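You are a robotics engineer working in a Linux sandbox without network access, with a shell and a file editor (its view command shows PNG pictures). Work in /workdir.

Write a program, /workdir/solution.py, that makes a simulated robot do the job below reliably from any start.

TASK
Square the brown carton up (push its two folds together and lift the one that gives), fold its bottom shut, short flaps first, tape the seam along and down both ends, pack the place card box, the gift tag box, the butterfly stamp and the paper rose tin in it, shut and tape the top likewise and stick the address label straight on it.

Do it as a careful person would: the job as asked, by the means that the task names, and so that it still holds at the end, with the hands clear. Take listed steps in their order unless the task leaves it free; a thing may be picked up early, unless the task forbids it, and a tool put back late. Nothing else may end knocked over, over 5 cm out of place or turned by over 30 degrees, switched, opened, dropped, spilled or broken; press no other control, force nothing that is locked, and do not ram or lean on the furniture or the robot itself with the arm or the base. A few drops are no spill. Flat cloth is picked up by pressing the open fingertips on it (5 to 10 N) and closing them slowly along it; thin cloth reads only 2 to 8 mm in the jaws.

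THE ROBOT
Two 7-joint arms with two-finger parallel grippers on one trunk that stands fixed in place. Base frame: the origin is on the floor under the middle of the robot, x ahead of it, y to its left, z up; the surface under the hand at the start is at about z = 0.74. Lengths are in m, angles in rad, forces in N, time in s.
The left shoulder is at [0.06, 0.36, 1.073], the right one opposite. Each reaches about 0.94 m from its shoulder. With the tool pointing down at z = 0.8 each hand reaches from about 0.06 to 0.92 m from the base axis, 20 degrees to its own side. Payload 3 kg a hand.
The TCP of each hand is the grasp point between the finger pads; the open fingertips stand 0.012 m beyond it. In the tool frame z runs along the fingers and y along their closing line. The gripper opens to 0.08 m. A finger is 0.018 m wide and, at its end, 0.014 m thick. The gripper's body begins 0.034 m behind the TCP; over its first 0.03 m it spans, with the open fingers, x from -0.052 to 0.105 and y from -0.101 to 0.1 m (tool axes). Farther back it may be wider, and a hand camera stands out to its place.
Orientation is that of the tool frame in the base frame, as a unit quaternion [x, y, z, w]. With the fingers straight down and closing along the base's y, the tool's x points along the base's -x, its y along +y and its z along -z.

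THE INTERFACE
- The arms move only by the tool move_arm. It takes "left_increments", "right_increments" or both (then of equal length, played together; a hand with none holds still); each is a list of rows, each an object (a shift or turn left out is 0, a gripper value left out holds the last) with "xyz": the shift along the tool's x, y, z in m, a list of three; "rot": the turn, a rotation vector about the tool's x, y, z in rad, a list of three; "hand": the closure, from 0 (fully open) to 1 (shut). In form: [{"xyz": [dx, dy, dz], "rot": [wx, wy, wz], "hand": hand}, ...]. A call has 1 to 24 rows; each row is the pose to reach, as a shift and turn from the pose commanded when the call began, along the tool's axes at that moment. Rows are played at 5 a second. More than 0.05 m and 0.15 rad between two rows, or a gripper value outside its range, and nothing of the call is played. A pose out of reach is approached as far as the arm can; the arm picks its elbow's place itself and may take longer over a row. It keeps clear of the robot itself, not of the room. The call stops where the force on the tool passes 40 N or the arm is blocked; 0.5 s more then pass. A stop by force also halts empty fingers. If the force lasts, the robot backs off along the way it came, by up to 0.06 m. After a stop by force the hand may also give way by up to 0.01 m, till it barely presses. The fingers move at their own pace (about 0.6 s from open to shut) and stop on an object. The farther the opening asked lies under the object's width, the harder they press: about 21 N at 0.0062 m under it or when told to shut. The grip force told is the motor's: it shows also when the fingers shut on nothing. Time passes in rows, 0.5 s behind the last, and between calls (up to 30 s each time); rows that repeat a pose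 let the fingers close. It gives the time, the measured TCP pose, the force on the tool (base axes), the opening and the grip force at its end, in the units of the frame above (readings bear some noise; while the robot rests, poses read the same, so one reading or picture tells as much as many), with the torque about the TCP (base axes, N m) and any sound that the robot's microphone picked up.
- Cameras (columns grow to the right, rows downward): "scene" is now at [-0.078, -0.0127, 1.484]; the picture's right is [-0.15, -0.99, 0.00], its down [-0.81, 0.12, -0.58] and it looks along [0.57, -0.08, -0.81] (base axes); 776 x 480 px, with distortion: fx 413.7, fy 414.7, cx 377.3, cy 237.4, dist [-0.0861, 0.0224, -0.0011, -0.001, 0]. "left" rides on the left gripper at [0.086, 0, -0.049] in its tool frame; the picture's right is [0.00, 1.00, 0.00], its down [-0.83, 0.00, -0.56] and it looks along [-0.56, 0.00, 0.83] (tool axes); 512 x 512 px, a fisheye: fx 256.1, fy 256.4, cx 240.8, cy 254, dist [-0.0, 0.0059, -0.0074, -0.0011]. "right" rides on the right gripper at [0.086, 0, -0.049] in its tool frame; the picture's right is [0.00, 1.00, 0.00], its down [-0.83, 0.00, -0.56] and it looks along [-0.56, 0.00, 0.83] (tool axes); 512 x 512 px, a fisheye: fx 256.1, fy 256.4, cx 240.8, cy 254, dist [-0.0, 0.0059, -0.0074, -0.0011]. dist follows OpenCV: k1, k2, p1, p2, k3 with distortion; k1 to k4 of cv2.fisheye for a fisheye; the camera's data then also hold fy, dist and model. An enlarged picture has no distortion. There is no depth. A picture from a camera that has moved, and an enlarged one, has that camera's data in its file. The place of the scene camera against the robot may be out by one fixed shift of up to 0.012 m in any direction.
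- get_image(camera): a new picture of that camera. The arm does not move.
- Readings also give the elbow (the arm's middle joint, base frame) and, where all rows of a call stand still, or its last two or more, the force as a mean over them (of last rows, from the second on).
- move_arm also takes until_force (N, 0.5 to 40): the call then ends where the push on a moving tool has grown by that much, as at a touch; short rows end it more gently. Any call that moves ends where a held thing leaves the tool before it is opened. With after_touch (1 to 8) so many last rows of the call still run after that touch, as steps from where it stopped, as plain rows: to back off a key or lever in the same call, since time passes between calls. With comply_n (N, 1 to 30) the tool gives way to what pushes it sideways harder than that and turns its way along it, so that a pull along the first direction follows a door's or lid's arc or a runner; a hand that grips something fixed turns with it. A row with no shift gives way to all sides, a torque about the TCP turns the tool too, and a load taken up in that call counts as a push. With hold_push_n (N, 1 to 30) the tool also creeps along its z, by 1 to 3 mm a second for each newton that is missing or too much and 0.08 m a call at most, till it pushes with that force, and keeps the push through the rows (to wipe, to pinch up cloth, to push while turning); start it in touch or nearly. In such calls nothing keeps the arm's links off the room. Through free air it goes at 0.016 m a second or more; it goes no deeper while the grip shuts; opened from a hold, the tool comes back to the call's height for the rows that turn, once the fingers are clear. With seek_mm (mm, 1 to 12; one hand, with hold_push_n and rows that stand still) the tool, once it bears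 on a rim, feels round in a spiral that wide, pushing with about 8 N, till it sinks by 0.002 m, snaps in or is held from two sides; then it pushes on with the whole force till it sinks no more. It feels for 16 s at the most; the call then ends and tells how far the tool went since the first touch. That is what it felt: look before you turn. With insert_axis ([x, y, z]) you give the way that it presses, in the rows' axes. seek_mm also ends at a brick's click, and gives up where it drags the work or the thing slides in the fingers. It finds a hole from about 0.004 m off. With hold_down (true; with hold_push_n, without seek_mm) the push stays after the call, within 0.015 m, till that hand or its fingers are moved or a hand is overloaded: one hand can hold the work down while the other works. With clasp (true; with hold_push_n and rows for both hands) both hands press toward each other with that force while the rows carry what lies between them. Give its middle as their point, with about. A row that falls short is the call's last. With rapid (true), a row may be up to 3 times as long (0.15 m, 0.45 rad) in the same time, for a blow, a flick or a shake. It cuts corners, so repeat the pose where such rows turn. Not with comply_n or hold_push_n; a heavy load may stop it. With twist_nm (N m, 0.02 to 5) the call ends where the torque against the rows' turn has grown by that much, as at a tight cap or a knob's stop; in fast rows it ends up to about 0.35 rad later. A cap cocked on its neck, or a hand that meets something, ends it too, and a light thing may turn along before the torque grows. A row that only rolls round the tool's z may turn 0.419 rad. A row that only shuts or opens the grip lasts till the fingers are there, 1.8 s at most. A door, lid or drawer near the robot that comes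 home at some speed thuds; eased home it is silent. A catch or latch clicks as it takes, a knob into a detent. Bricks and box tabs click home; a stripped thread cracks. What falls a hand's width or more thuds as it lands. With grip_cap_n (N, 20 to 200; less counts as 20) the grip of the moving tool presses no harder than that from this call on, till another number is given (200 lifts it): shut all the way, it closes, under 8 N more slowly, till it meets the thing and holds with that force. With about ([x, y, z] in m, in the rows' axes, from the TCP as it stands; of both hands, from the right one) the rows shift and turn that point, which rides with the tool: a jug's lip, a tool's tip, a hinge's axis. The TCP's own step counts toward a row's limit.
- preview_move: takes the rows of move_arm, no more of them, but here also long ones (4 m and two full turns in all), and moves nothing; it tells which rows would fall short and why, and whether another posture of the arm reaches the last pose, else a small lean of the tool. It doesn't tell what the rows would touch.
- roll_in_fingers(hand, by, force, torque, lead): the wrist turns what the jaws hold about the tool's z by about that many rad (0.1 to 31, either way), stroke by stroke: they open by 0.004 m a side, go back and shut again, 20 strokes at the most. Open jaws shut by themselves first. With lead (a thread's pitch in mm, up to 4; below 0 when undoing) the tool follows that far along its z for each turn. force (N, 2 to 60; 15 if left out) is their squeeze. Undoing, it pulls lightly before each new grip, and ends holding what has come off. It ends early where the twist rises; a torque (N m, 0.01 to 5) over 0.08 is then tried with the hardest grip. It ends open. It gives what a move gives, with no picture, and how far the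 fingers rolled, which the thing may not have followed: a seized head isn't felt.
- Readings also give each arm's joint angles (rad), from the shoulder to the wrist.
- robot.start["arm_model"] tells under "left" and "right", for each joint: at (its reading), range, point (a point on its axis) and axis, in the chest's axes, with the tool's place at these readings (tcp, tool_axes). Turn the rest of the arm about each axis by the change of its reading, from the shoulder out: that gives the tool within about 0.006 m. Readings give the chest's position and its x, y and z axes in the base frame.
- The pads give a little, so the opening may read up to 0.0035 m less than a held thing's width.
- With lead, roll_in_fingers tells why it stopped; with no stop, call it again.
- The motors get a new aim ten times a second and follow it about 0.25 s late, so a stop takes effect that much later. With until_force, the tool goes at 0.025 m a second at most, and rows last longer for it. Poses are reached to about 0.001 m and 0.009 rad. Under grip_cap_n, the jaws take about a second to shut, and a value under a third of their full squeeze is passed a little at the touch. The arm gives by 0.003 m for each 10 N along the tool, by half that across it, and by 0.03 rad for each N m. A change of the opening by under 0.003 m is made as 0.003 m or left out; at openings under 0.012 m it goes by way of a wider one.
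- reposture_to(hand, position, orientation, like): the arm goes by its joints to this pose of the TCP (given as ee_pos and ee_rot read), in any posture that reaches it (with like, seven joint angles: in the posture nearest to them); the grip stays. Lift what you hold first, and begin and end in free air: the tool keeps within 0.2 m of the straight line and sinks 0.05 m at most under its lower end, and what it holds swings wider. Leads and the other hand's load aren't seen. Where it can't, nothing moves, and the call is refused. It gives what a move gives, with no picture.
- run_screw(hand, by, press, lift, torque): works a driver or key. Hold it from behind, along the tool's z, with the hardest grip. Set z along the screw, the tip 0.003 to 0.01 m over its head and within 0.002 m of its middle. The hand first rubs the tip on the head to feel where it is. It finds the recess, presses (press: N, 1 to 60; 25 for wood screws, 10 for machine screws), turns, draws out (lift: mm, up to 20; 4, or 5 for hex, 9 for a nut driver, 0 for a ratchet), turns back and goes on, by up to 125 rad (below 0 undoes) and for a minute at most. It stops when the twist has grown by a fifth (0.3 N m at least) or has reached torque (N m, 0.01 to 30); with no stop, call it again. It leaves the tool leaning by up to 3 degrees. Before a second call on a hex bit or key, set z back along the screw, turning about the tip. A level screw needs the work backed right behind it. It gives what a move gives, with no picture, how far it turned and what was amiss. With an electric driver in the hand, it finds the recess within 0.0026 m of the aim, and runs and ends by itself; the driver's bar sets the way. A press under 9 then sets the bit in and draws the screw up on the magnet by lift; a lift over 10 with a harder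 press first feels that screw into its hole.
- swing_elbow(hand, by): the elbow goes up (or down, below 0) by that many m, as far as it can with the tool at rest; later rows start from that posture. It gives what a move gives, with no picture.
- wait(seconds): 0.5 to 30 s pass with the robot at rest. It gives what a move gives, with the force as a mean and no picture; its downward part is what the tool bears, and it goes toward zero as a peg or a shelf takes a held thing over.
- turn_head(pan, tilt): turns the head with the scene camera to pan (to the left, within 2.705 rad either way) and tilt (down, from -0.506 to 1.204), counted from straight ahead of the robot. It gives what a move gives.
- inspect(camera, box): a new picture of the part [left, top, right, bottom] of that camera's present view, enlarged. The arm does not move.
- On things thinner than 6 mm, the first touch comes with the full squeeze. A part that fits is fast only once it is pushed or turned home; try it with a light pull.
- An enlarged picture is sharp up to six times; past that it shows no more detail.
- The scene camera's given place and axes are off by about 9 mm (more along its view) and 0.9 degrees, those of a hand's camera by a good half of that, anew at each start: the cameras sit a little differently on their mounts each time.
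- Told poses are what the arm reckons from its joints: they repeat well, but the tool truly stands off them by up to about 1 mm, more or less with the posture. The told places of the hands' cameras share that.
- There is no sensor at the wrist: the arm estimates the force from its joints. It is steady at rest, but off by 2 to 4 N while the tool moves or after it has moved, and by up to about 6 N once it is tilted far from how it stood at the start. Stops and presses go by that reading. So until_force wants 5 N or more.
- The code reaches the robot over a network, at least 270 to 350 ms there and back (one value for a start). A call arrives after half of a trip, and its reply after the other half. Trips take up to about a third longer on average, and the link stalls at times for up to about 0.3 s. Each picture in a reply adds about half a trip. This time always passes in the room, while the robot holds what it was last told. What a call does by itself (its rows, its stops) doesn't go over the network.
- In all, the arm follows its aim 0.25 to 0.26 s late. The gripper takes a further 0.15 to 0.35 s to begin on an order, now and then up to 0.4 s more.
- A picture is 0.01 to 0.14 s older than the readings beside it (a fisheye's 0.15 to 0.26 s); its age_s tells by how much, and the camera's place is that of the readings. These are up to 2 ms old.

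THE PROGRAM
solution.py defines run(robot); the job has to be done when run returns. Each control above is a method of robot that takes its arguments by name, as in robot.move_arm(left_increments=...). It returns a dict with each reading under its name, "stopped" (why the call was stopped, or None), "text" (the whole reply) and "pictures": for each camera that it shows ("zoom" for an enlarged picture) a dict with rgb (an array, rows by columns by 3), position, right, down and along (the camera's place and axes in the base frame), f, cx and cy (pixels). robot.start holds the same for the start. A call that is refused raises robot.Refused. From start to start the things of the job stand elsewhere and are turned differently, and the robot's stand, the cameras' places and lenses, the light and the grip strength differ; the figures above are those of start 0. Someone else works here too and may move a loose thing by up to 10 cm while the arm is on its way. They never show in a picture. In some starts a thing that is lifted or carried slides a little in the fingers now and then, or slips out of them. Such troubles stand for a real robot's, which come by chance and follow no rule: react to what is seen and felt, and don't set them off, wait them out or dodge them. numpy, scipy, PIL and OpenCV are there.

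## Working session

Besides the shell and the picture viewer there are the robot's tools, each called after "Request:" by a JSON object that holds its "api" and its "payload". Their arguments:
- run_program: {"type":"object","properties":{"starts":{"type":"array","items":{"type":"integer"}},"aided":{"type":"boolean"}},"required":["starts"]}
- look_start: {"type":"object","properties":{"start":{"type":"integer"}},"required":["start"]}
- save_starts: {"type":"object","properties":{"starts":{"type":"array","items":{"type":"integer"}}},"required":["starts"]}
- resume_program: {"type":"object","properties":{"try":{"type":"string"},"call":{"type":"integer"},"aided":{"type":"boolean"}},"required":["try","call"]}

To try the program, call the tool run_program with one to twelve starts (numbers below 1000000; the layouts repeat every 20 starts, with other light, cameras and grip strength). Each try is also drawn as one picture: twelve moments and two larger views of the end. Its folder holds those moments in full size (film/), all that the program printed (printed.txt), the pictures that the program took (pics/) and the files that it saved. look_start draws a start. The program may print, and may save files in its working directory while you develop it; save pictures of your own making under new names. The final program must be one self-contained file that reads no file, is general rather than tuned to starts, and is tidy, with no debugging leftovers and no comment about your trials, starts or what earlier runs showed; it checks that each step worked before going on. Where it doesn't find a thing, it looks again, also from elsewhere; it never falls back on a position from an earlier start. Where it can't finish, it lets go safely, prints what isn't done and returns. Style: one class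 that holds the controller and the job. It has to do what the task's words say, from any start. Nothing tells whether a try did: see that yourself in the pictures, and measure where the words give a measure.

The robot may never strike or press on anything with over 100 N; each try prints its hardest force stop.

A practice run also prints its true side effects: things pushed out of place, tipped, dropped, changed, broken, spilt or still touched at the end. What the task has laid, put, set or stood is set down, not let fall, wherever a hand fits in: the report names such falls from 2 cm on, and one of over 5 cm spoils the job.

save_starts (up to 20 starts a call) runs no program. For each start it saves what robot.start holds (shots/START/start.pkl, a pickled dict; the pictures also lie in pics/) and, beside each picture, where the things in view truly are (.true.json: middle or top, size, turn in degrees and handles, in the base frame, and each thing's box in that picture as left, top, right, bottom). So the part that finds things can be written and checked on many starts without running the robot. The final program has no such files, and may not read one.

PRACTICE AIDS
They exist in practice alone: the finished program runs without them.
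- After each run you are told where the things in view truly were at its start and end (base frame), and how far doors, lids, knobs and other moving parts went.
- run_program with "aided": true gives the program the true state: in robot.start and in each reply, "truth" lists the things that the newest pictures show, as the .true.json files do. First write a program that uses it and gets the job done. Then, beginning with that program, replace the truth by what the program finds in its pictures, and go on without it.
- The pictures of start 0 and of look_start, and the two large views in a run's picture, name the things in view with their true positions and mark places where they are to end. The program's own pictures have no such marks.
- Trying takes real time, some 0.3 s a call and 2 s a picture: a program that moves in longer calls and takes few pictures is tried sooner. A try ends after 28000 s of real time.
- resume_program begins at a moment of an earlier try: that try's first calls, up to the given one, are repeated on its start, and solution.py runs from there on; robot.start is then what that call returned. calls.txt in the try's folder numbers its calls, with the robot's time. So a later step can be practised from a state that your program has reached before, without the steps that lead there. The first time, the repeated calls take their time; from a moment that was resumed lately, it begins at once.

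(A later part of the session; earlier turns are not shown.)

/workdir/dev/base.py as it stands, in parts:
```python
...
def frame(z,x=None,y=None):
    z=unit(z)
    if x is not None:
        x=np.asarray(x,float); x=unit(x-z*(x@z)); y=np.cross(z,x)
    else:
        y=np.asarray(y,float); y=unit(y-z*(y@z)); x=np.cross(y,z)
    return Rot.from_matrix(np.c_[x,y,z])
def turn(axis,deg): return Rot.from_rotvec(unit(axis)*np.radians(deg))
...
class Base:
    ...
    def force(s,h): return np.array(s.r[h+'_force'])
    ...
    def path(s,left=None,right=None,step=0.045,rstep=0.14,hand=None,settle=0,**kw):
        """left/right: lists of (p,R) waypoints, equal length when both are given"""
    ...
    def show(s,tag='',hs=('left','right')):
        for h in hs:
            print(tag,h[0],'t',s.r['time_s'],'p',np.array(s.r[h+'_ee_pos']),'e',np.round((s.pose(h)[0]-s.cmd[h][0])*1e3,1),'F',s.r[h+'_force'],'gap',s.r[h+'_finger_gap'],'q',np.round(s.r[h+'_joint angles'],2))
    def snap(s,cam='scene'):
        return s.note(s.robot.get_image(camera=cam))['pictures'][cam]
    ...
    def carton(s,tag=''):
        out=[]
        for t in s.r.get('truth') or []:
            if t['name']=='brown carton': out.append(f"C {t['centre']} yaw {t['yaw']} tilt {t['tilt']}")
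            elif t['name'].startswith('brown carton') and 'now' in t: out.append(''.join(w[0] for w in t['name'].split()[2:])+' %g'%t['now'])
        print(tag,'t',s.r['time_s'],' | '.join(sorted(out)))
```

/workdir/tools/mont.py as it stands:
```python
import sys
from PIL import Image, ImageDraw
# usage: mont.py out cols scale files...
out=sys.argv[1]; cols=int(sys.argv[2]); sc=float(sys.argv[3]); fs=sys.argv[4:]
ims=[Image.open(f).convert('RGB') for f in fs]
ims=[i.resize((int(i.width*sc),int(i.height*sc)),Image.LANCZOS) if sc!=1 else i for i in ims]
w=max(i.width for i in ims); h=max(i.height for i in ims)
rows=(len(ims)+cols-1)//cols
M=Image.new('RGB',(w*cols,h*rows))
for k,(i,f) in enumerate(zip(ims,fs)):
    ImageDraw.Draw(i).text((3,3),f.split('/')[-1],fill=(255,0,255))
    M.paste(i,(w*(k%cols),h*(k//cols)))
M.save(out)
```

Request:
{"api": "resume_program", "payload": {"try": "017_start7", "call": 26, "aided": true}}

```text
start 7: the program ran to its end; ended at 73 s after 14 calls; force stops 0; side effects: carton right is still touched; carton left is still touched; picture: runs/024_start7/film.png
truly, at the start (base frame, m): brown carton middle [0.51, 0.07, 0.742], turned -90.0 degrees; place card box middle [0.523, 0.368, 0.762], turned 101.0 degrees; brown carton inside top [0.465, 0.07, 0.818], turned -90.0 degrees; gift tag box middle [0.502, 0.46, 0.76], turned 101.0 degrees; butterfly stamp middle [0.653, 0.393, 0.759], turned 106.0 degrees; paper rose tin middle [0.635, 0.486, 0.762], turned 101.0 degrees; address label middle [0.544, -0.435, 0.815], turned -90.0 degrees; carton leaflet middle [0.83, -0.02, 0.873], turned -90.0 degrees; brown carton back top flap middle [0.599, -0.08, 0.751], turned to 0.0 degrees (shut 90.0, open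 0.0); brown carton back wall middle [0.51, -0.08, 0.751], turned to 178.0 degrees (shut 90.0, open 0.0); red parcel tape gun middle [0.53, -0.29, 0.769], turned 0.0 degrees; order board middle [0.575, 0.426, 0.743], turned 101.0 degrees; brown carton front top flap middle [0.599, 0.07, 0.742], turned to 0.0 degrees (shut 90.0, open 0.0); brown carton back bottom flap middle [0.421, -0.08, 0.751], turned to 0.0 degrees (shut 90.0, open 0.0); brown carton left top flap middle [0.595, 0.105, 0.748], turned to 0.0 degrees (shut 90.0, open 0.0); brown carton left bottom flap middle [0.425, 0.105, 0.748], turned to 0.0 degrees (shut 90.0, open 0.0)
truly, at the end (base frame, m): brown carton middle [0.509, 0.029, 0.764], turned -90.0 degrees; place card box middle [0.523, 0.368, 0.762], turned 101.0 degrees; gift tag box middle [0.502, 0.46, 0.76], turned 101.0 degrees; address label middle [0.544, -0.435, 0.815], turned -90.0 degrees; brown carton right wall middle [0.509, -0.095, 0.861], turned to 67.1 degrees (shut 90.0, open 0.0); brown carton left wall middle [0.508, 0.124, 0.818], turned to 67.1 degrees (shut 90.0, open 0.0); brown carton right bottom flap middle [0.424, -0.095, 0.861], turned to -0.0 degrees (shut 90.0, open 0.0); brown carton right top flap middle [0.594, -0.095, 0.861], turned to -0.0 degrees (shut 90.0, open 0.0); brown carton left top flap middle [0.593, 0.124, 0.818], turned to 0.0 degrees (shut 90.0, open 0.0); brown carton left bottom flap middle [0.423, 0.124, 0.818], turned to 0.0 degrees (shut 90.0, open 0.0); brown carton back wall middle [0.509, 0.0, 0.915], turned to 112.9 degrees (shut 90.0, open 0.0); brown carton back bottom flap middle [0.42, 0.0, 0.915], turned to 0.1 degrees (shut 90.0, open 0.0); brown carton back top flap middle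 [0.598, 0.001, 0.915], turned to 0.1 degrees (shut 90.0, open 0.0); brown carton front top flap middle [0.597, 0.029, 0.764], turned to 0.1 degrees (shut 90.0, open 0.0); brown carton front bottom flap middle [0.42, 0.028, 0.764], turned to 0.1 degrees (shut 90.0, open 0.0); red parcel tape gun middle [0.53, -0.292, 0.769], turned 0.0 degrees
truly, parts that move: brown carton back top flap turns from 90 (shut) to 0 (open) degrees: 0 at the start, 0 to 0.1 on the way, 0.1 at the end; brown carton back wall turns from 90 (shut) to 0 (open) degrees: 178 at the start, 93.6 to 178 on the way, 112.9 at the end; brown carton front top flap turns from 90 (shut) to 0 (open) degrees: 0 at the start, 0 to 0.1 on the way, 0.1 at the end; brown carton back bottom flap turns from 90 (shut) to 0 (open) degrees: 0 at the start, 0 to 0.1 on the way, 0.1 at the end; brown carton left top flap turns from 90 (shut) to 0 (open) degrees: 0 at the start, 0 to 0 on the way, 0 at the end; brown carton left bottom flap turns from 90 (shut) to 0 (open) degrees: 0 at the start, 0 to 0 on the way, 0 at the end; brown carton right wall turns from 90 (shut) to 0 (open) degrees: 86.4 at the start, 67.1 to 86.4 on the way, 67.1 at the end; brown carton left wall turns from 90 (shut) to 0 (open) degrees: 86.4 at the start, 67.1 to 86.4 on the way, 67.1 at the end
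-0.001 L [ 3.1  5.8 -1.2] R [-4.  -5.4 -1.3] [[0.509, 0.017, 0.742], [0.508, 0.124, 0.819], [0.509, -0.099, 0.818]] 0 86.3
up 0.003 L [ 3.1  3.9 -2. ] R [-3.4 -5.7 -1.1] [[0.509, 0.018, 0.742], [0.508, 0.125, 0.819], [0.509, -0.099, 0.818]] 0 86.1
up 0.006 L [ 1.7  3.8 -1.9] R [-3.6 -5.7 -1.7] [[0.509, 0.018, 0.742], [0.508, 0.125, 0.819], [0.509, -0.099, 0.818]] 0 86.0
up 0.012 L [ 2.2  3.7 -1.2] R [-3.7 -4.4 -1.7] [[0.509, 0.019, 0.742], [0.508, 0.125, 0.819], [0.509, -0.098, 0.818]] 0 85.8
up 0.03 L [3.1 3.9 0. ] R [-3.2 -4.2 -1. ] [[0.509, 0.02, 0.742], [0.508, 0.126, 0.819], [0.509, -0.097, 0.818]] 0 85.8
wait L [ 3.1  4.  -0.1] R [-3.2 -4.2 -1.1] [[0.509, 0.02, 0.742], [0.508, 0.126, 0.819], [0.509, -0.097, 0.818]] 0 85.8
-0.002 L [2.9 5.9 0. ] R [-3.2 -6.  -1.3] [[0.509, 0.02, 0.742], [0.508, 0.126, 0.819], [0.509, -0.097, 0.818]] 0 85.8
-0.003 L [ 3.4  2.9 -0.2] R [-3.2 -2.5 -1.2] [[0.509, 0.027, 0.756], [0.508, 0.126, 0.818], [0.509, -0.096, 0.846]] 8 73.1
-0.004 L [ 3.4  2.3 -0.4] R [-3.1 -2.  -0.9] [[0.509, 0.028, 0.76], [0.508, 0.125, 0.818], [0.509, -0.095, 0.855]] 10 70.1
-0.006 L [ 3.2  2.3 -0.1] R [-3.  -1.7 -1. ] [[0.509, 0.029, 0.764], [0.508, 0.124, 0.818], [0.509, -0.095, 0.861]] 12 67.1
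```

```bash
cd /workdir && cat > dev/e9.py <<'EOF'
E=np.array([0.0088,0,0.0123]); F=np.array([0,0,0.0123])
def run(robot):
    s=Base(robot)
    def rep(tag): print(tag,'L',s.force('left'),'R',s.force('right'),[s.T['brown carton'+n]['centre'] for n in (' left wall',' right wall')],s.T['brown carton']['tilt'],s.T['brown carton left wall']['now'])
    u=Y; v=X
    def H(side,C,roll,d,t):
        R=turn(u,roll)*turn(v,-side*t)*frame(-Z,x=-side*u)
        return (C+side*u*(0.113+d)-R.apply(E if t<90 else F),R)
    def both(C,roll,d,t=65): return dict(left=[H(1,C,roll,d,t)],right=[H(-1,C,roll,d,t)])
    C=np.array([0.508,0.012,0.818])
    s.path(**both(C+Z*0.17,0,0.06),hand=0.3); s.snap()
    for name,t,g,D in (('drag x',72,0.3,X),('flat',90,0.3,Z),('shut',72,1,Z),('82',82,0.3,Z),('steep',50,0.3,Z)):
        print(name); dz=0.055
        a,b=[np.array(s.T['brown carton'+n]['centre']) for n in (' left wall',' right wall')]
        C=(a+b)/2+Z*dz-Y*dz*np.cos(np.radians(s.T['brown carton left wall']['now']))
        s.path(**both(C,0,0.02,t),hand=g); s.path(**both(C,0,0.004,t),step=0.01)
        d=-0.001
        s.path(**both(C,0,d,t),step=0.002); rep(d)
        s.path(**both(C+D*0.01,0,d,t),step=0.002); rep('moved')
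        s.path(**both(C,0,d,t),step=0.003)
        s.path(**both(C,0,0.02,t),step=0.005)
EOF
cat dev/base.py dev/e9.py > solution.py
```

```text
(no output)
```

Request:
{"api": "resume_program", "payload": {"try": "017_start7", "call": 26, "aided": true}}

```text
start 7: the program ran to its end; ended at 101 s after 32 calls; force stops 0; side effects: none; picture: runs/025_start7/film.png
truly, at the start (base frame, m): brown carton middle [0.51, 0.07, 0.742], turned -90.0 degrees; place card box middle [0.523, 0.368, 0.762], turned 101.0 degrees; brown carton inside top [0.465, 0.07, 0.818], turned -90.0 degrees; gift tag box middle [0.502, 0.46, 0.76], turned 101.0 degrees; butterfly stamp middle [0.653, 0.393, 0.759], turned 106.0 degrees; paper rose tin middle [0.635, 0.486, 0.762], turned 101.0 degrees; address label middle [0.544, -0.435, 0.815], turned -90.0 degrees; carton leaflet middle [0.83, -0.02, 0.873], turned -90.0 degrees; brown carton back top flap middle [0.599, -0.08, 0.751], turned to 0.0 degrees (shut 90.0, open 0.0); brown carton back wall middle [0.51, -0.08, 0.751], turned to 178.0 degrees (shut 90.0, open 0.0); red parcel tape gun middle [0.53, -0.29, 0.769], turned 0.0 degrees; order board middle [0.575, 0.426, 0.743], turned 101.0 degrees; brown carton front top flap middle [0.599, 0.07, 0.742], turned to 0.0 degrees (shut 90.0, open 0.0); brown carton back bottom flap middle [0.421, -0.08, 0.751], turned to 0.0 degrees (shut 90.0, open 0.0); brown carton left top flap middle [0.595, 0.105, 0.748], turned to 0.0 degrees (shut 90.0, open 0.0); brown carton left bottom flap middle [0.425, 0.105, 0.748], turned to 0.0 degrees (shut 90.0, open 0.0)
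truly, at the end (base frame, m): brown carton middle [0.508, 0.011, 0.742], turned -90.0 degrees; place card box middle [0.523, 0.368, 0.762], turned 101.0 degrees; gift tag box middle [0.502, 0.46, 0.76], turned 101.0 degrees; paper rose tin middle [0.635, 0.486, 0.762], turned 101.0 degrees; address label middle [0.544, -0.435, 0.815], turned -90.0 degrees; brown carton left wall middle [0.508, 0.118, 0.819], turned to 86.5 degrees (shut 90.0, open 0.0); brown carton right wall middle [0.508, -0.105, 0.818], turned to 86.5 degrees (shut 90.0, open 0.0); brown carton left top flap middle [0.593, 0.118, 0.819], turned to 0.0 degrees (shut 90.0, open 0.0); brown carton left bottom flap middle [0.424, 0.118, 0.819], turned to 0.0 degrees (shut 90.0, open 0.0); brown carton right bottom flap middle [0.423, -0.105, 0.818], turned to -0.0 degrees (shut 90.0, open 0.0); brown carton right top flap middle [0.593, -0.105, 0.818], turned to -0.0 degrees (shut 90.0, open 0.0); brown carton back wall middle [0.508, 0.002, 0.895], turned to 93.5 degrees (shut 90.0, open 0.0); brown carton back bottom flap middle [0.42, 0.002, 0.895], turned to 0.1 degrees (shut 90.0, open 0.0); brown carton back top flap middle [0.597, 0.002, 0.895], turned to 0.1 degrees (shut 90.0, open 0.0); red parcel tape gun middle [0.53, -0.292, 0.769], turned 0.0 degrees; brown carton front top flap middle [0.597, 0.011, 0.742], turned to 0.1 degrees (shut 90.0, open 0.0)
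truly, parts that move: brown carton back top flap turns from 90 (shut) to 0 (open) degrees: 0 at the start, 0 to 0.1 on the way, 0.1 at the end; brown carton back wall turns from 90 (shut) to 0 (open) degrees: 178 at the start, 90.2 to 178 on the way, 93.5 at the end; brown carton front top flap turns from 90 (shut) to 0 (open) degrees: 0 at the start, 0 to 0.1 on the way, 0.1 at the end; brown carton back bottom flap turns from 90 (shut) to 0 (open) degrees: 0 at the start, 0 to 0.1 on the way, 0.1 at the end; brown carton left top flap turns from 90 (shut) to 0 (open) degrees: 0 at the start, 0 to 0 on the way, 0 at the end; brown carton left bottom flap turns from 90 (shut) to 0 (open) degrees: 0 at the start, 0 to 0 on the way, 0 at the end; brown carton right wall turns from 90 (shut) to 0 (open) degrees: 86.4 at the start, 86.4 to 89.8 on the way, 86.5 at the end; brown carton left wall turns from 90 (shut) to 0 (open) degrees: 86.4 at the start, 86.4 to 89.8 on the way, 86.5 at the end
drag x
-0.001 L [2.6 5.8 0. ] R [-3.9 -3.7 -0.5] [[0.508, 0.124, 0.819], [0.508, -0.099, 0.818]] 0 86.5
moved L [ 1.9  4.  -0.5] R [-3.6 -3.9 -0.5] [[0.508, 0.124, 0.819], [0.509, -0.099, 0.818]] 0 86.5
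flat
-0.001 L [ 3.1  5.5 -0.8] R [-3.5 -5.3  1.5] [[0.509, 0.125, 0.819], [0.509, -0.099, 0.818]] 0 86.9
moved L [ 2.5  4.  -1.3] R [-3.4 -4.4 -0.8] [[0.509, 0.122, 0.828], [0.509, -0.102, 0.827]] 0 89.8
shut
-0.001 L [1.8 4.5 3. ] R [-2.8 -3.3 -0.7] [[0.508, 0.118, 0.819], [0.509, -0.106, 0.818]] 0 86.6
moved L [2.5 3.1 1. ] R [-1.8 -4.1 -0.5] [[0.508, 0.119, 0.819], [0.508, -0.105, 0.819]] 0 87.0
82
-0.001 L [0.5 5.2 0. ] R [-4.1 -4.1  0.9] [[0.509, 0.118, 0.819], [0.509, -0.105, 0.818]] 0 86.7
moved L [ 0.7  2.5 -3.2] R [-3.7 -4.  -0.9] [[0.509, 0.118, 0.829], [0.509, -0.105, 0.827]] 0 86.6
steep
-0.001 L [ 0.6  5.3 -0.6] R [-1.6 -4.4 -0.3] [[0.508, 0.118, 0.819], [0.508, -0.106, 0.818]] 0 86.7
moved L [ 0.5  3.9 -1.4] R [-2.  -4.7  0. ] [[0.508, 0.118, 0.819], [0.508, -0.105, 0.819]] 0 86.5
```

```bash
cd /workdir
cat > dev/e9.py <<'EOF'
E=np.array([0.0088,0,0.0123]); F=np.array([0,0,0.0123])
def run(robot):
    s=Base(robot)
    def rep(tag): print(tag,'L',s.force('left'),'R',s.force('right'),end=''); s.carton()
    u=Y; v=X; C=np.array([0.508,0.012,0.818]); off=np.array([0,0,0.042]); t=86
    def H(side,C,a,d,roll=None):
        R=turn(u,a-45 if roll is None else roll)*turn(v,-side*t)*frame(-Z,x=-side*u)
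        return (C+turn(u,a).apply(off)+side*u*(0.113+d)-R.apply(E),R)
    def both(C,a,d,roll=None): return dict(left=[H(1,C,a,d,roll)],right=[H(-1,C,a,d,roll)])
    s.path(**both(C+Z*0.13,0,0.04,0),hand=0.5); s.snap()
    s.path(**both(C+Z*0.03,0,0.025)); s.show()
    s.path(**both(C,0,0.008),step=0.02)
    s.path(**both(C,0,-0.003),step=0.003); rep('clasp')
    Ls=[];Rs=[]
    for a in range(0,91,6):
        A=np.radians(a); c=C*[1,1,0]+Z*(0.74+0.127*np.sin(A)+0.078*np.cos(A)+0.012)+u*0.04*a/90
        Ls.append(H(1,c,a,-0.003)); Rs.append(H(-1,c,a,-0.003))
    s.path(left=Ls,right=Rs); rep('turned'); s.show()
    C=C*[1,1,0]+Z*0.867+u*0.04
    s.path(**both(C,90,-0.003),step=0.004); rep('down'); s.snap()
    s.path(**both(C,90,0.02),step=0.006); rep('open')
    s.path(**both(C+Z*0.2,90,0.08,0)); s.snap(); rep('clear')
    for t in s.r['truth']:
        if 'carton' in t['name']: print(t['name'],t.get('centre'),t.get('pivot'))
EOF
cat dev/base.py dev/e9.py > solution.py
```

```text
(no output)
```

Request:
{"api": "resume_program", "payload": {"try": "017_start7", "call": 26, "aided": true}}

```text
start 7: the program ran to its end; ended at 69 s after 11 calls; force stops 0; side effects: none; picture: runs/026_start7/film.png
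truly, at the start (base frame, m): brown carton middle [0.51, 0.07, 0.742], turned -90.0 degrees; place card box middle [0.523, 0.368, 0.762], turned 101.0 degrees; brown carton inside top [0.465, 0.07, 0.818], turned -90.0 degrees; gift tag box middle [0.502, 0.46, 0.76], turned 101.0 degrees; butterfly stamp middle [0.653, 0.393, 0.759], turned 106.0 degrees; paper rose tin middle [0.635, 0.486, 0.762], turned 101.0 degrees; address label middle [0.544, -0.435, 0.815], turned -90.0 degrees; carton leaflet middle [0.83, -0.02, 0.873], turned -90.0 degrees; brown carton back top flap middle [0.599, -0.08, 0.751], turned to 0.0 degrees (shut 90.0, open 0.0); brown carton back wall middle [0.51, -0.08, 0.751], turned to 178.0 degrees (shut 90.0, open 0.0); red parcel tape gun middle [0.53, -0.29, 0.769], turned 0.0 degrees; order board middle [0.575, 0.426, 0.743], turned 101.0 degrees; brown carton front top flap middle [0.599, 0.07, 0.742], turned to 0.0 degrees (shut 90.0, open 0.0); brown carton back bottom flap middle [0.421, -0.08, 0.751], turned to 0.0 degrees (shut 90.0, open 0.0); brown carton left top flap middle [0.595, 0.105, 0.748], turned to 0.0 degrees (shut 90.0, open 0.0); brown carton left bottom flap middle [0.425, 0.105, 0.748], turned to 0.0 degrees (shut 90.0, open 0.0)
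truly, at the end (base frame, m): brown carton middle [0.431, 0.053, 0.866], turned -90.0 degrees; place card box middle [0.523, 0.368, 0.762], turned 101.0 degrees; brown carton inside top [0.508, 0.052, 0.911], turned -90.0 degrees; gift tag box middle [0.502, 0.46, 0.76], turned 101.0 degrees; butterfly stamp middle [0.653, 0.393, 0.759], turned 106.0 degrees; paper rose tin middle [0.635, 0.486, 0.762], turned 101.0 degrees; address label middle [0.544, -0.435, 0.815], turned -90.0 degrees; brown carton left bottom flap middle [0.509, 0.165, 0.951], turned to -0.0 degrees (shut 90.0, open 0.0); brown carton right bottom flap middle [0.507, -0.059, 0.951], turned to -0.0 degrees (shut 90.0, open 0.0); brown carton left wall middle [0.509, 0.165, 0.866], turned to 90.3 degrees (shut 90.0, open 0.0); brown carton right wall middle [0.508, -0.059, 0.866], turned to 90.3 degrees (shut 90.0, open 0.0); brown carton back bottom flap middle [0.585, 0.053, 0.955], turned to 0.1 degrees (shut 90.0, open 0.0); brown carton front bottom flap middle [0.431, 0.053, 0.955], turned to 0.1 degrees (shut 90.0, open 0.0); brown carton back wall middle [0.585, 0.053, 0.866], turned to 89.7 degrees (shut 90.0, open 0.0); brown carton left top flap middle [0.509, 0.165, 0.782], turned to -0.0 degrees (shut 90.0, open 0.0); brown carton right top flap middle [0.507, -0.059, 0.782], turned to -0.0 degrees (shut 90.0, open 0.0)
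truly, parts that move: brown carton back top flap turns from 90 (shut) to 0 (open) degrees: 0 at the start, 0 to 0.1 on the way, 0.1 at the end; brown carton back wall turns from 90 (shut) to 0 (open) degrees: 178 at the start, 89.6 to 178 on the way, 89.7 at the end; brown carton front top flap turns from 90 (shut) to 0 (open) degrees: 0 at the start, 0 to 0.9 on the way, 0.9 at the end; brown carton back bottom flap turns from 90 (shut) to 0 (open) degrees: 0 at the start, 0 to 0.1 on the way, 0.1 at the end; brown carton left top flap turns from 90 (shut) to 0 (open) degrees: 0 at the start, 0 to 0 on the way, -0 at the end; brown carton left bottom flap turns from 90 (shut) to 0 (open) degrees: 0 at the start, 0 to 0 on the way, -0 at the end; brown carton right wall turns from 90 (shut) to 0 (open) degrees: 86.4 at the start, 86.4 to 90.4 on the way, 90.3 at the end; brown carton left wall turns from 90 (shut) to 0 (open) degrees: 86.4 at the start, 86.4 to 90.4 on the way, 90.3 at the end
 l t 55.7 p [0.5138 0.1631 0.8838] e [ 0.2  0.2 -0.6] F [2.3, -1.4, 1.8] gap 0.0399 q [-1.39  1.55  1.2   2.47  0.14  0.45  0.3 ]
 r t 55.7 p [ 0.5133 -0.1378  0.8844] e [-0.3  1.1  0. ] F [-3.6, 1.6, 0.3] gap 0.0399 q [ 2.12 -0.92 -2.07  2.37  1.18  0.82 -0.39]
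clasp L [ 1.1 10.8  1.2] R [-3.7 -8.7  1.2] t 58.5 C [0.509, 0.014, 0.742] yaw -90.0 tilt 0 | bbf 0.1 | btf 0.1 | bw 90.4 | ftf 0.1 | lbf -0 | ltf -0 | lw 89.6 | rbf -0 | rtf -0 | rw 89.6
turned L [1.9 5.2 0.7] R [-3.5 -6.7 -1. ] t 62.5 C [0.432, 0.053, 0.877] yaw -90.0 tilt 89 | bbf 0.1 | btf 0.1 | bw 89.8 | ftf 0.1 | lbf -0 | ltf -0 | lw 90.2 | rbf -0 | rtf -0 | rw 90.2
 l t 62.5 p [0.5455 0.179  0.8726] e [ 1.1  4.1 -0.8] F [1.9, 5.2, 0.7] gap 0.0399 q [-1.12  1.13  1.08  2.25  0.74  0.83  1.48]
 r t 62.5 p [ 0.5458 -0.074   0.873 ] e [ 1.4 -3.1 -0.4] F [-3.5, -6.7, -1.0] gap 0.0399 q [ 2.45 -0.91 -2.22  2.17  1.23  0.92  1.23]
down L [1.5 6.2 3.6] R [-3.3 -7.4 -0.2] t 64.0 C [0.432, 0.052, 0.866] yaw -90.0 tilt 90 | bbf 0.1 | btf 0.1 | bw 89.6 | ftf 0.6 | lbf -0 | ltf -0 | lw 90.4 | rbf -0 | rtf -0 | rw 90.4
open L [ 2.5 -2.  -0.6] R [-3.3  1.   0.9] t 66.2 C [0.431, 0.053, 0.866] yaw -90.0 tilt 90 | bbf 0.1 | btf 0.1 | bw 89.7 | fbf 0.1 | ftf 0.9 | lbf -0 | ltf -0 | lw 90.3 | rbf -0 | rtf -0 | rw 90.3
clear L [ 0.9 -0.2  1. ] R [-3.7  0.1 -0.7] t 68.2 C [0.431, 0.053, 0.866] yaw -90.0 tilt 90 | bbf 0.1 | bw 89.7 | fbf 0.1 | lbf -0 | ltf -0 | lw 90.3 | rbf -0 | rtf -0 | rw 90.3
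brown carton [0.431, 0.053, 0.866] None
brown carton inside None None
brown carton left bottom flap [0.509, 0.165, 0.951] [0.509, 0.165, 0.913]
brown carton right bottom flap [0.507, -0.059, 0.951] [0.507, -0.059, 0.913]
brown carton left wall [0.509, 0.165, 0.866] [0.584, 0.163, 0.866]
brown carton right wall [0.508, -0.059, 0.866] [0.432, -0.057, 0.866]
brown carton back bottom flap [0.585, 0.053, 0.955] [0.585, 0.053, 0.917]
brown carton front bottom flap [0.431, 0.053, 0.955] [0.431, 0.053, 0.917]
brown carton back wall [0.585, 0.053, 0.866] [0.582, -0.057, 0.866]
brown carton left top flap [0.509, 0.165, 0.782] [0.509, 0.165, 0.82]
brown carton right top flap [0.507, -0.059, 0.782] [0.507, -0.059, 0.82]
```

```bash
cd /workdir && d=$(ls -d runs/* | tail -1); head -8 $d/printed.txt | cut -c1-230; tail -1 $d/calls.txt; python3 tools/mont.py /tmp/a.png 2 1 $(ls $d/pics/*scene.png | tail -2)
```

```text
 l t 55.7 p [0.5138 0.1631 0.8838] e [ 0.2  0.2 -0.6] F [2.3, -1.4, 1.8] gap 0.0399 q [-1.39  1.55  1.2   2.47  0.14  0.45  0.3 ]
 r t 55.7 p [ 0.5133 -0.1378  0.8844] e [-0.3  1.1  0. ] F [-3.6, 1.6, 0.3] gap 0.0399 q [ 2.12 -0.92 -2.07  2.37  1.18  0.82 -0.39]
clasp L [ 1.1 10.8  1.2] R [-3.7 -8.7  1.2] t 58.5 C [0.509, 0.014, 0.742] yaw -90.0 tilt 0 | bbf 0.1 | btf 0.1 | bw 90.4 | ftf 0.1 | lbf -0 | ltf -0 | lw 89.6 | rbf -0 | rtf -0 | rw 89.6
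turned L [1.9 5.2 0.7] R [-3.5 -6.7 -1. ] t 62.5 C [0.432, 0.053, 0.877] yaw -90.0 tilt 89 | bbf 0.1 | btf 0.1 | bw 89.8 | ftf 0.1 | lbf -0 | ltf -0 | lw 90.2 | rbf -0 | rtf -0 | rw 90.2
 l t 62.5 p [0.5455 0.179  0.8726] e [ 1.1  4.1 -0.8] F [1.9, 5.2, 0.7] gap 0.0399 q [-1.12  1.13  1.08  2.25  0.74  0.83  1.48]
 r t 62.5 p [ 0.5458 -0.074   0.873 ] e [ 1.4 -3.1 -0.4] F [-3.5, -6.7, -1.0] gap 0.0399 q [ 2.45 -0.91 -2.22  2.17  1.23  0.92  1.23]
down L [1.5 6.2 3.6] R [-3.3 -7.4 -0.2] t 64.0 C [0.432, 0.052, 0.866] yaw -90.0 tilt 90 | bbf 0.1 | btf 0.1 | bw 89.6 | ftf 0.6 | lbf -0 | ltf -0 | lw 90.4 | rbf -0 | rtf -0 | rw 90.4
open L [ 2.5 -2.  -0.6] R [-3.3  1.   0.9] t 66.2 C [0.431, 0.053, 0.866] yaw -90.0 tilt 90 | bbf 0.1 | btf 0.1 | bw 89.7 | fbf 0.1 | ftf 0.9 | lbf -0 | ltf -0 | lw 90.3 | rbf -0 | rtf -0 | rw 90.3
37 68.5 s get_image
```

View /tmp/a.png

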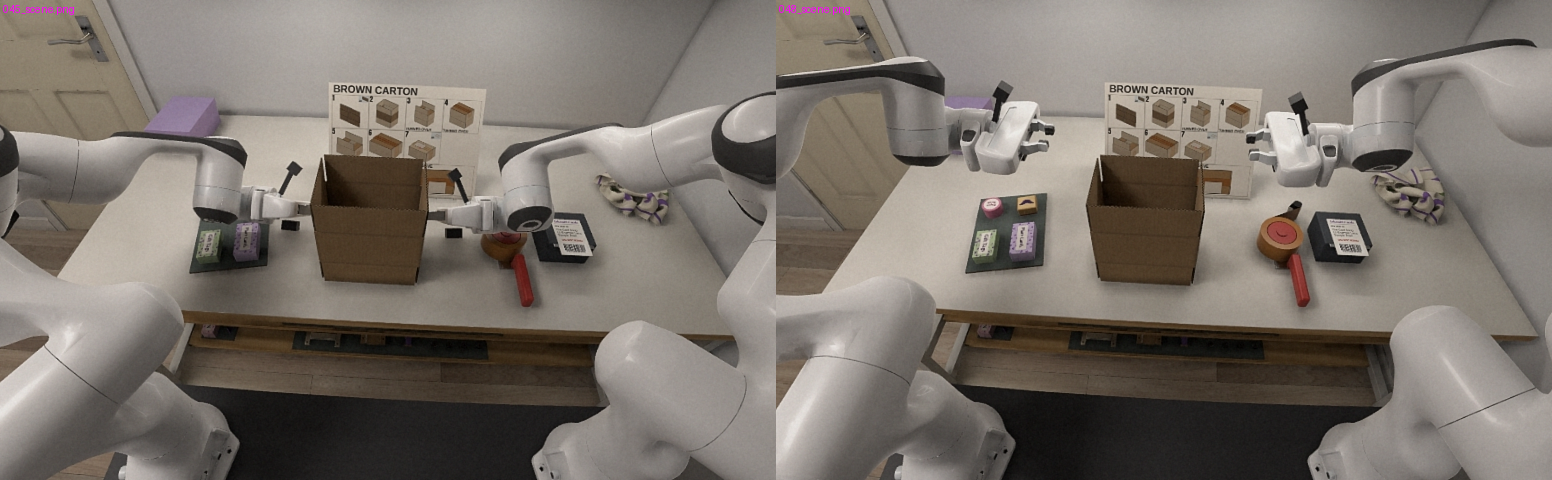

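```bash
cd /workdir; ls dev tools runs | head -100; cat dev/base.py
```

```text
dev:
base.py
e1.py
e10.py
e2.py
e3.py
e4.py
e5.py
e6.py
e7.py
e8.py
e9.py

runs:
002_start0
003_start0
004_start7
005_start7
006_start7
007_start7
008_start7
009_start7
010_start7
011_start3
012_start3
013_start3
014_start3
015_start7
016_start7
017_start7
018_start7
019_start7
020_start7
021_start7
022_start7
023_start7
024_start7
025_start7
026_start7

tools:
kin.py
mont.py
vis.py
import numpy as np, json, pickle, cv2
from scipy.spatial.transform import Rotation as Rot, Slerp
np.set_printoptions(precision=4, suppress=True, linewidth=200)
X,Y,Z=np.eye(3)
def unit(v):
    v=np.asarray(v,float); return v/np.linalg.norm(v)
def frame(z,x=None,y=None):
    z=unit(z)
    if x is not None:
        x=np.asarray(x,float); x=unit(x-z*(x@z)); y=np.cross(z,x)
    else:
        y=np.asarray(y,float); y=unit(y-z*(y@z)); x=np.cross(y,z)
    return Rot.from_matrix(np.c_[x,y,z])
def turn(axis,deg): return Rot.from_rotvec(unit(axis)*np.radians(deg))
DOWN=Rot.from_quat([0,1,0,0])
class Base:
    def __init__(s,robot):
        s.robot=robot; s.r=robot.start; s.cmd={}; s.T={}
        for h in ('left','right'): s.cmd[h]=s.pose(h)
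        s.note(robot.start)
    def note(s,r):
        s.r={**s.r,**r}
        for t in r.get('truth') or []: s.T[t['name']]=t
        return r
    def pose(s,h): return np.array(s.r[h+'_ee_pos']),Rot.from_quat(s.r[h+'_ee_rot'])
    def force(s,h): return np.array(s.r[h+'_force'])
    def sync(s,*hs):
        for h in hs or ('left','right'): s.cmd[h]=s.pose(h)
    def path(s,left=None,right=None,step=0.045,rstep=0.14,hand=None,settle=0,**kw):
        """left/right: lists of (p,R) waypoints, equal length when both are given"""
        W={h:w for h,w in (('left',left),('right',right)) if w is not None}
        rows={h:[] for h in W}; cur={h:s.cmd[h] for h in W}
        for i in range(len(next(iter(W.values())))):
            n=1
            for h in W:
                p,R=W[h][i]; n=max(n,int(np.ceil(np.linalg.norm(np.array(p)-cur[h][0])/step-1e-6)),int(np.ceil((cur[h][1].inv()*R).magnitude()/rstep-1e-6)))
            for h in W:
                p,R=W[h][i]; p=np.array(p,float); p0,R0=cur[h]; rv=(R0.inv()*R).as_rotvec()
                rows[h]+=[(p0+(p-p0)*k/n,R0*Rot.from_rotvec(rv*k/n)) for k in range(1,n+1)]
                cur[h]=(p,R)
        for h in W: rows[h]+=[rows[h][-1]]*settle
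        N=len(next(iter(rows.values())))
        for a in range(0,N,24):
            args={}
            for h in W:
                p0,R0=s.cmd[h]; L=[]
                for p,R in rows[h][a:a+24]:
                    d={'xyz':[float(v) for v in R0.inv().apply(p-p0)],'rot':[float(v) for v in (R0.inv()*R).as_rotvec()]}
                    if hand is not None:
                        g=hand.get(h) if isinstance(hand,dict) else hand
                        if g is not None: d['hand']=float(g)
                    L.append(d)
                args[h+'_increments']=L
            s.note(s.robot.move_arm(**args,**kw))
            for h in W: s.cmd[h]=rows[h][a:a+24][-1]
            head=s.r['text'].split('time_s')[0].strip()
            if head and not s.r['stopped']: print('   >>',head[:400])
            if s.r['stopped'] or 'hold_push_n' in kw or 'comply_n' in kw:
                s.sync(*W)
                if s.r['stopped']: print('   STOP',s.r['stopped']); return False
            for h in W:
                p,R=s.pose(h); e=np.linalg.norm(p-s.cmd[h][0]); a_=(R.inv()*s.cmd[h][1]).magnitude()
                if e>0.012 or a_>0.08:
                    print('   OFF',h,round(e,4),round(a_,3),s.r[h+'_joint angles']); s.sync(h); return False
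        return True
    def go(s,h,p=None,R=None,**kw):
        return s.path(**{h:[(s.cmd[h][0] if p is None else p,s.cmd[h][1] if R is None else R)]},**kw)
    def by(s,h,d,**kw): return s.go(h,s.cmd[h][0]+np.array(d),**kw)
    def grip(s,h,v,**kw): return s.go(h,hand=v,**kw)
    def show(s,tag='',hs=('left','right')):
        for h in hs:
            print(tag,h[0],'t',s.r['time_s'],'p',np.array(s.r[h+'_ee_pos']),'e',np.round((s.pose(h)[0]-s.cmd[h][0])*1e3,1),'F',s.r[h+'_force'],'gap',s.r[h+'_finger_gap'],'q',np.round(s.r[h+'_joint angles'],2))
    def snap(s,cam='scene'):
        return s.note(s.robot.get_image(camera=cam))['pictures'][cam]
    def zoom(s,cam,box):
        return s.note(s.robot.inspect(camera=cam,box=[int(b) for b in box]))['pictures']['zoom']
    def cam_pose(s,eye,at,up):
        """tool pose that puts the hand camera at eye, looking at at; picture's down is along up"""
        a=unit(np.array(at)-np.array(eye)); d=np.array(up,float); d=unit(d-a*(d@a)); r=np.cross(d,a)
        C=np.c_[[0,1,0],[-0.8266,0,-0.5628],[-0.5628,0,0.8266]]
        R=Rot.from_matrix(np.c_[r,d,a]@C.T)
        return np.array(eye)-R.apply([0.0865,0,-0.0485]),R
    def carton(s,tag=''):
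        out=[]
        for t in s.r.get('truth') or []:
            if t['name']=='brown carton': out.append(f"C {t['centre']} yaw {t['yaw']} tilt {t['tilt']}")
            elif t['name'].startswith('brown carton') and 'now' in t: out.append(''.join(w[0] for w in t['name'].split()[2:])+' %g'%t['now'])
        print(tag,'t',s.r['time_s'],' | '.join(sorted(out)))
```

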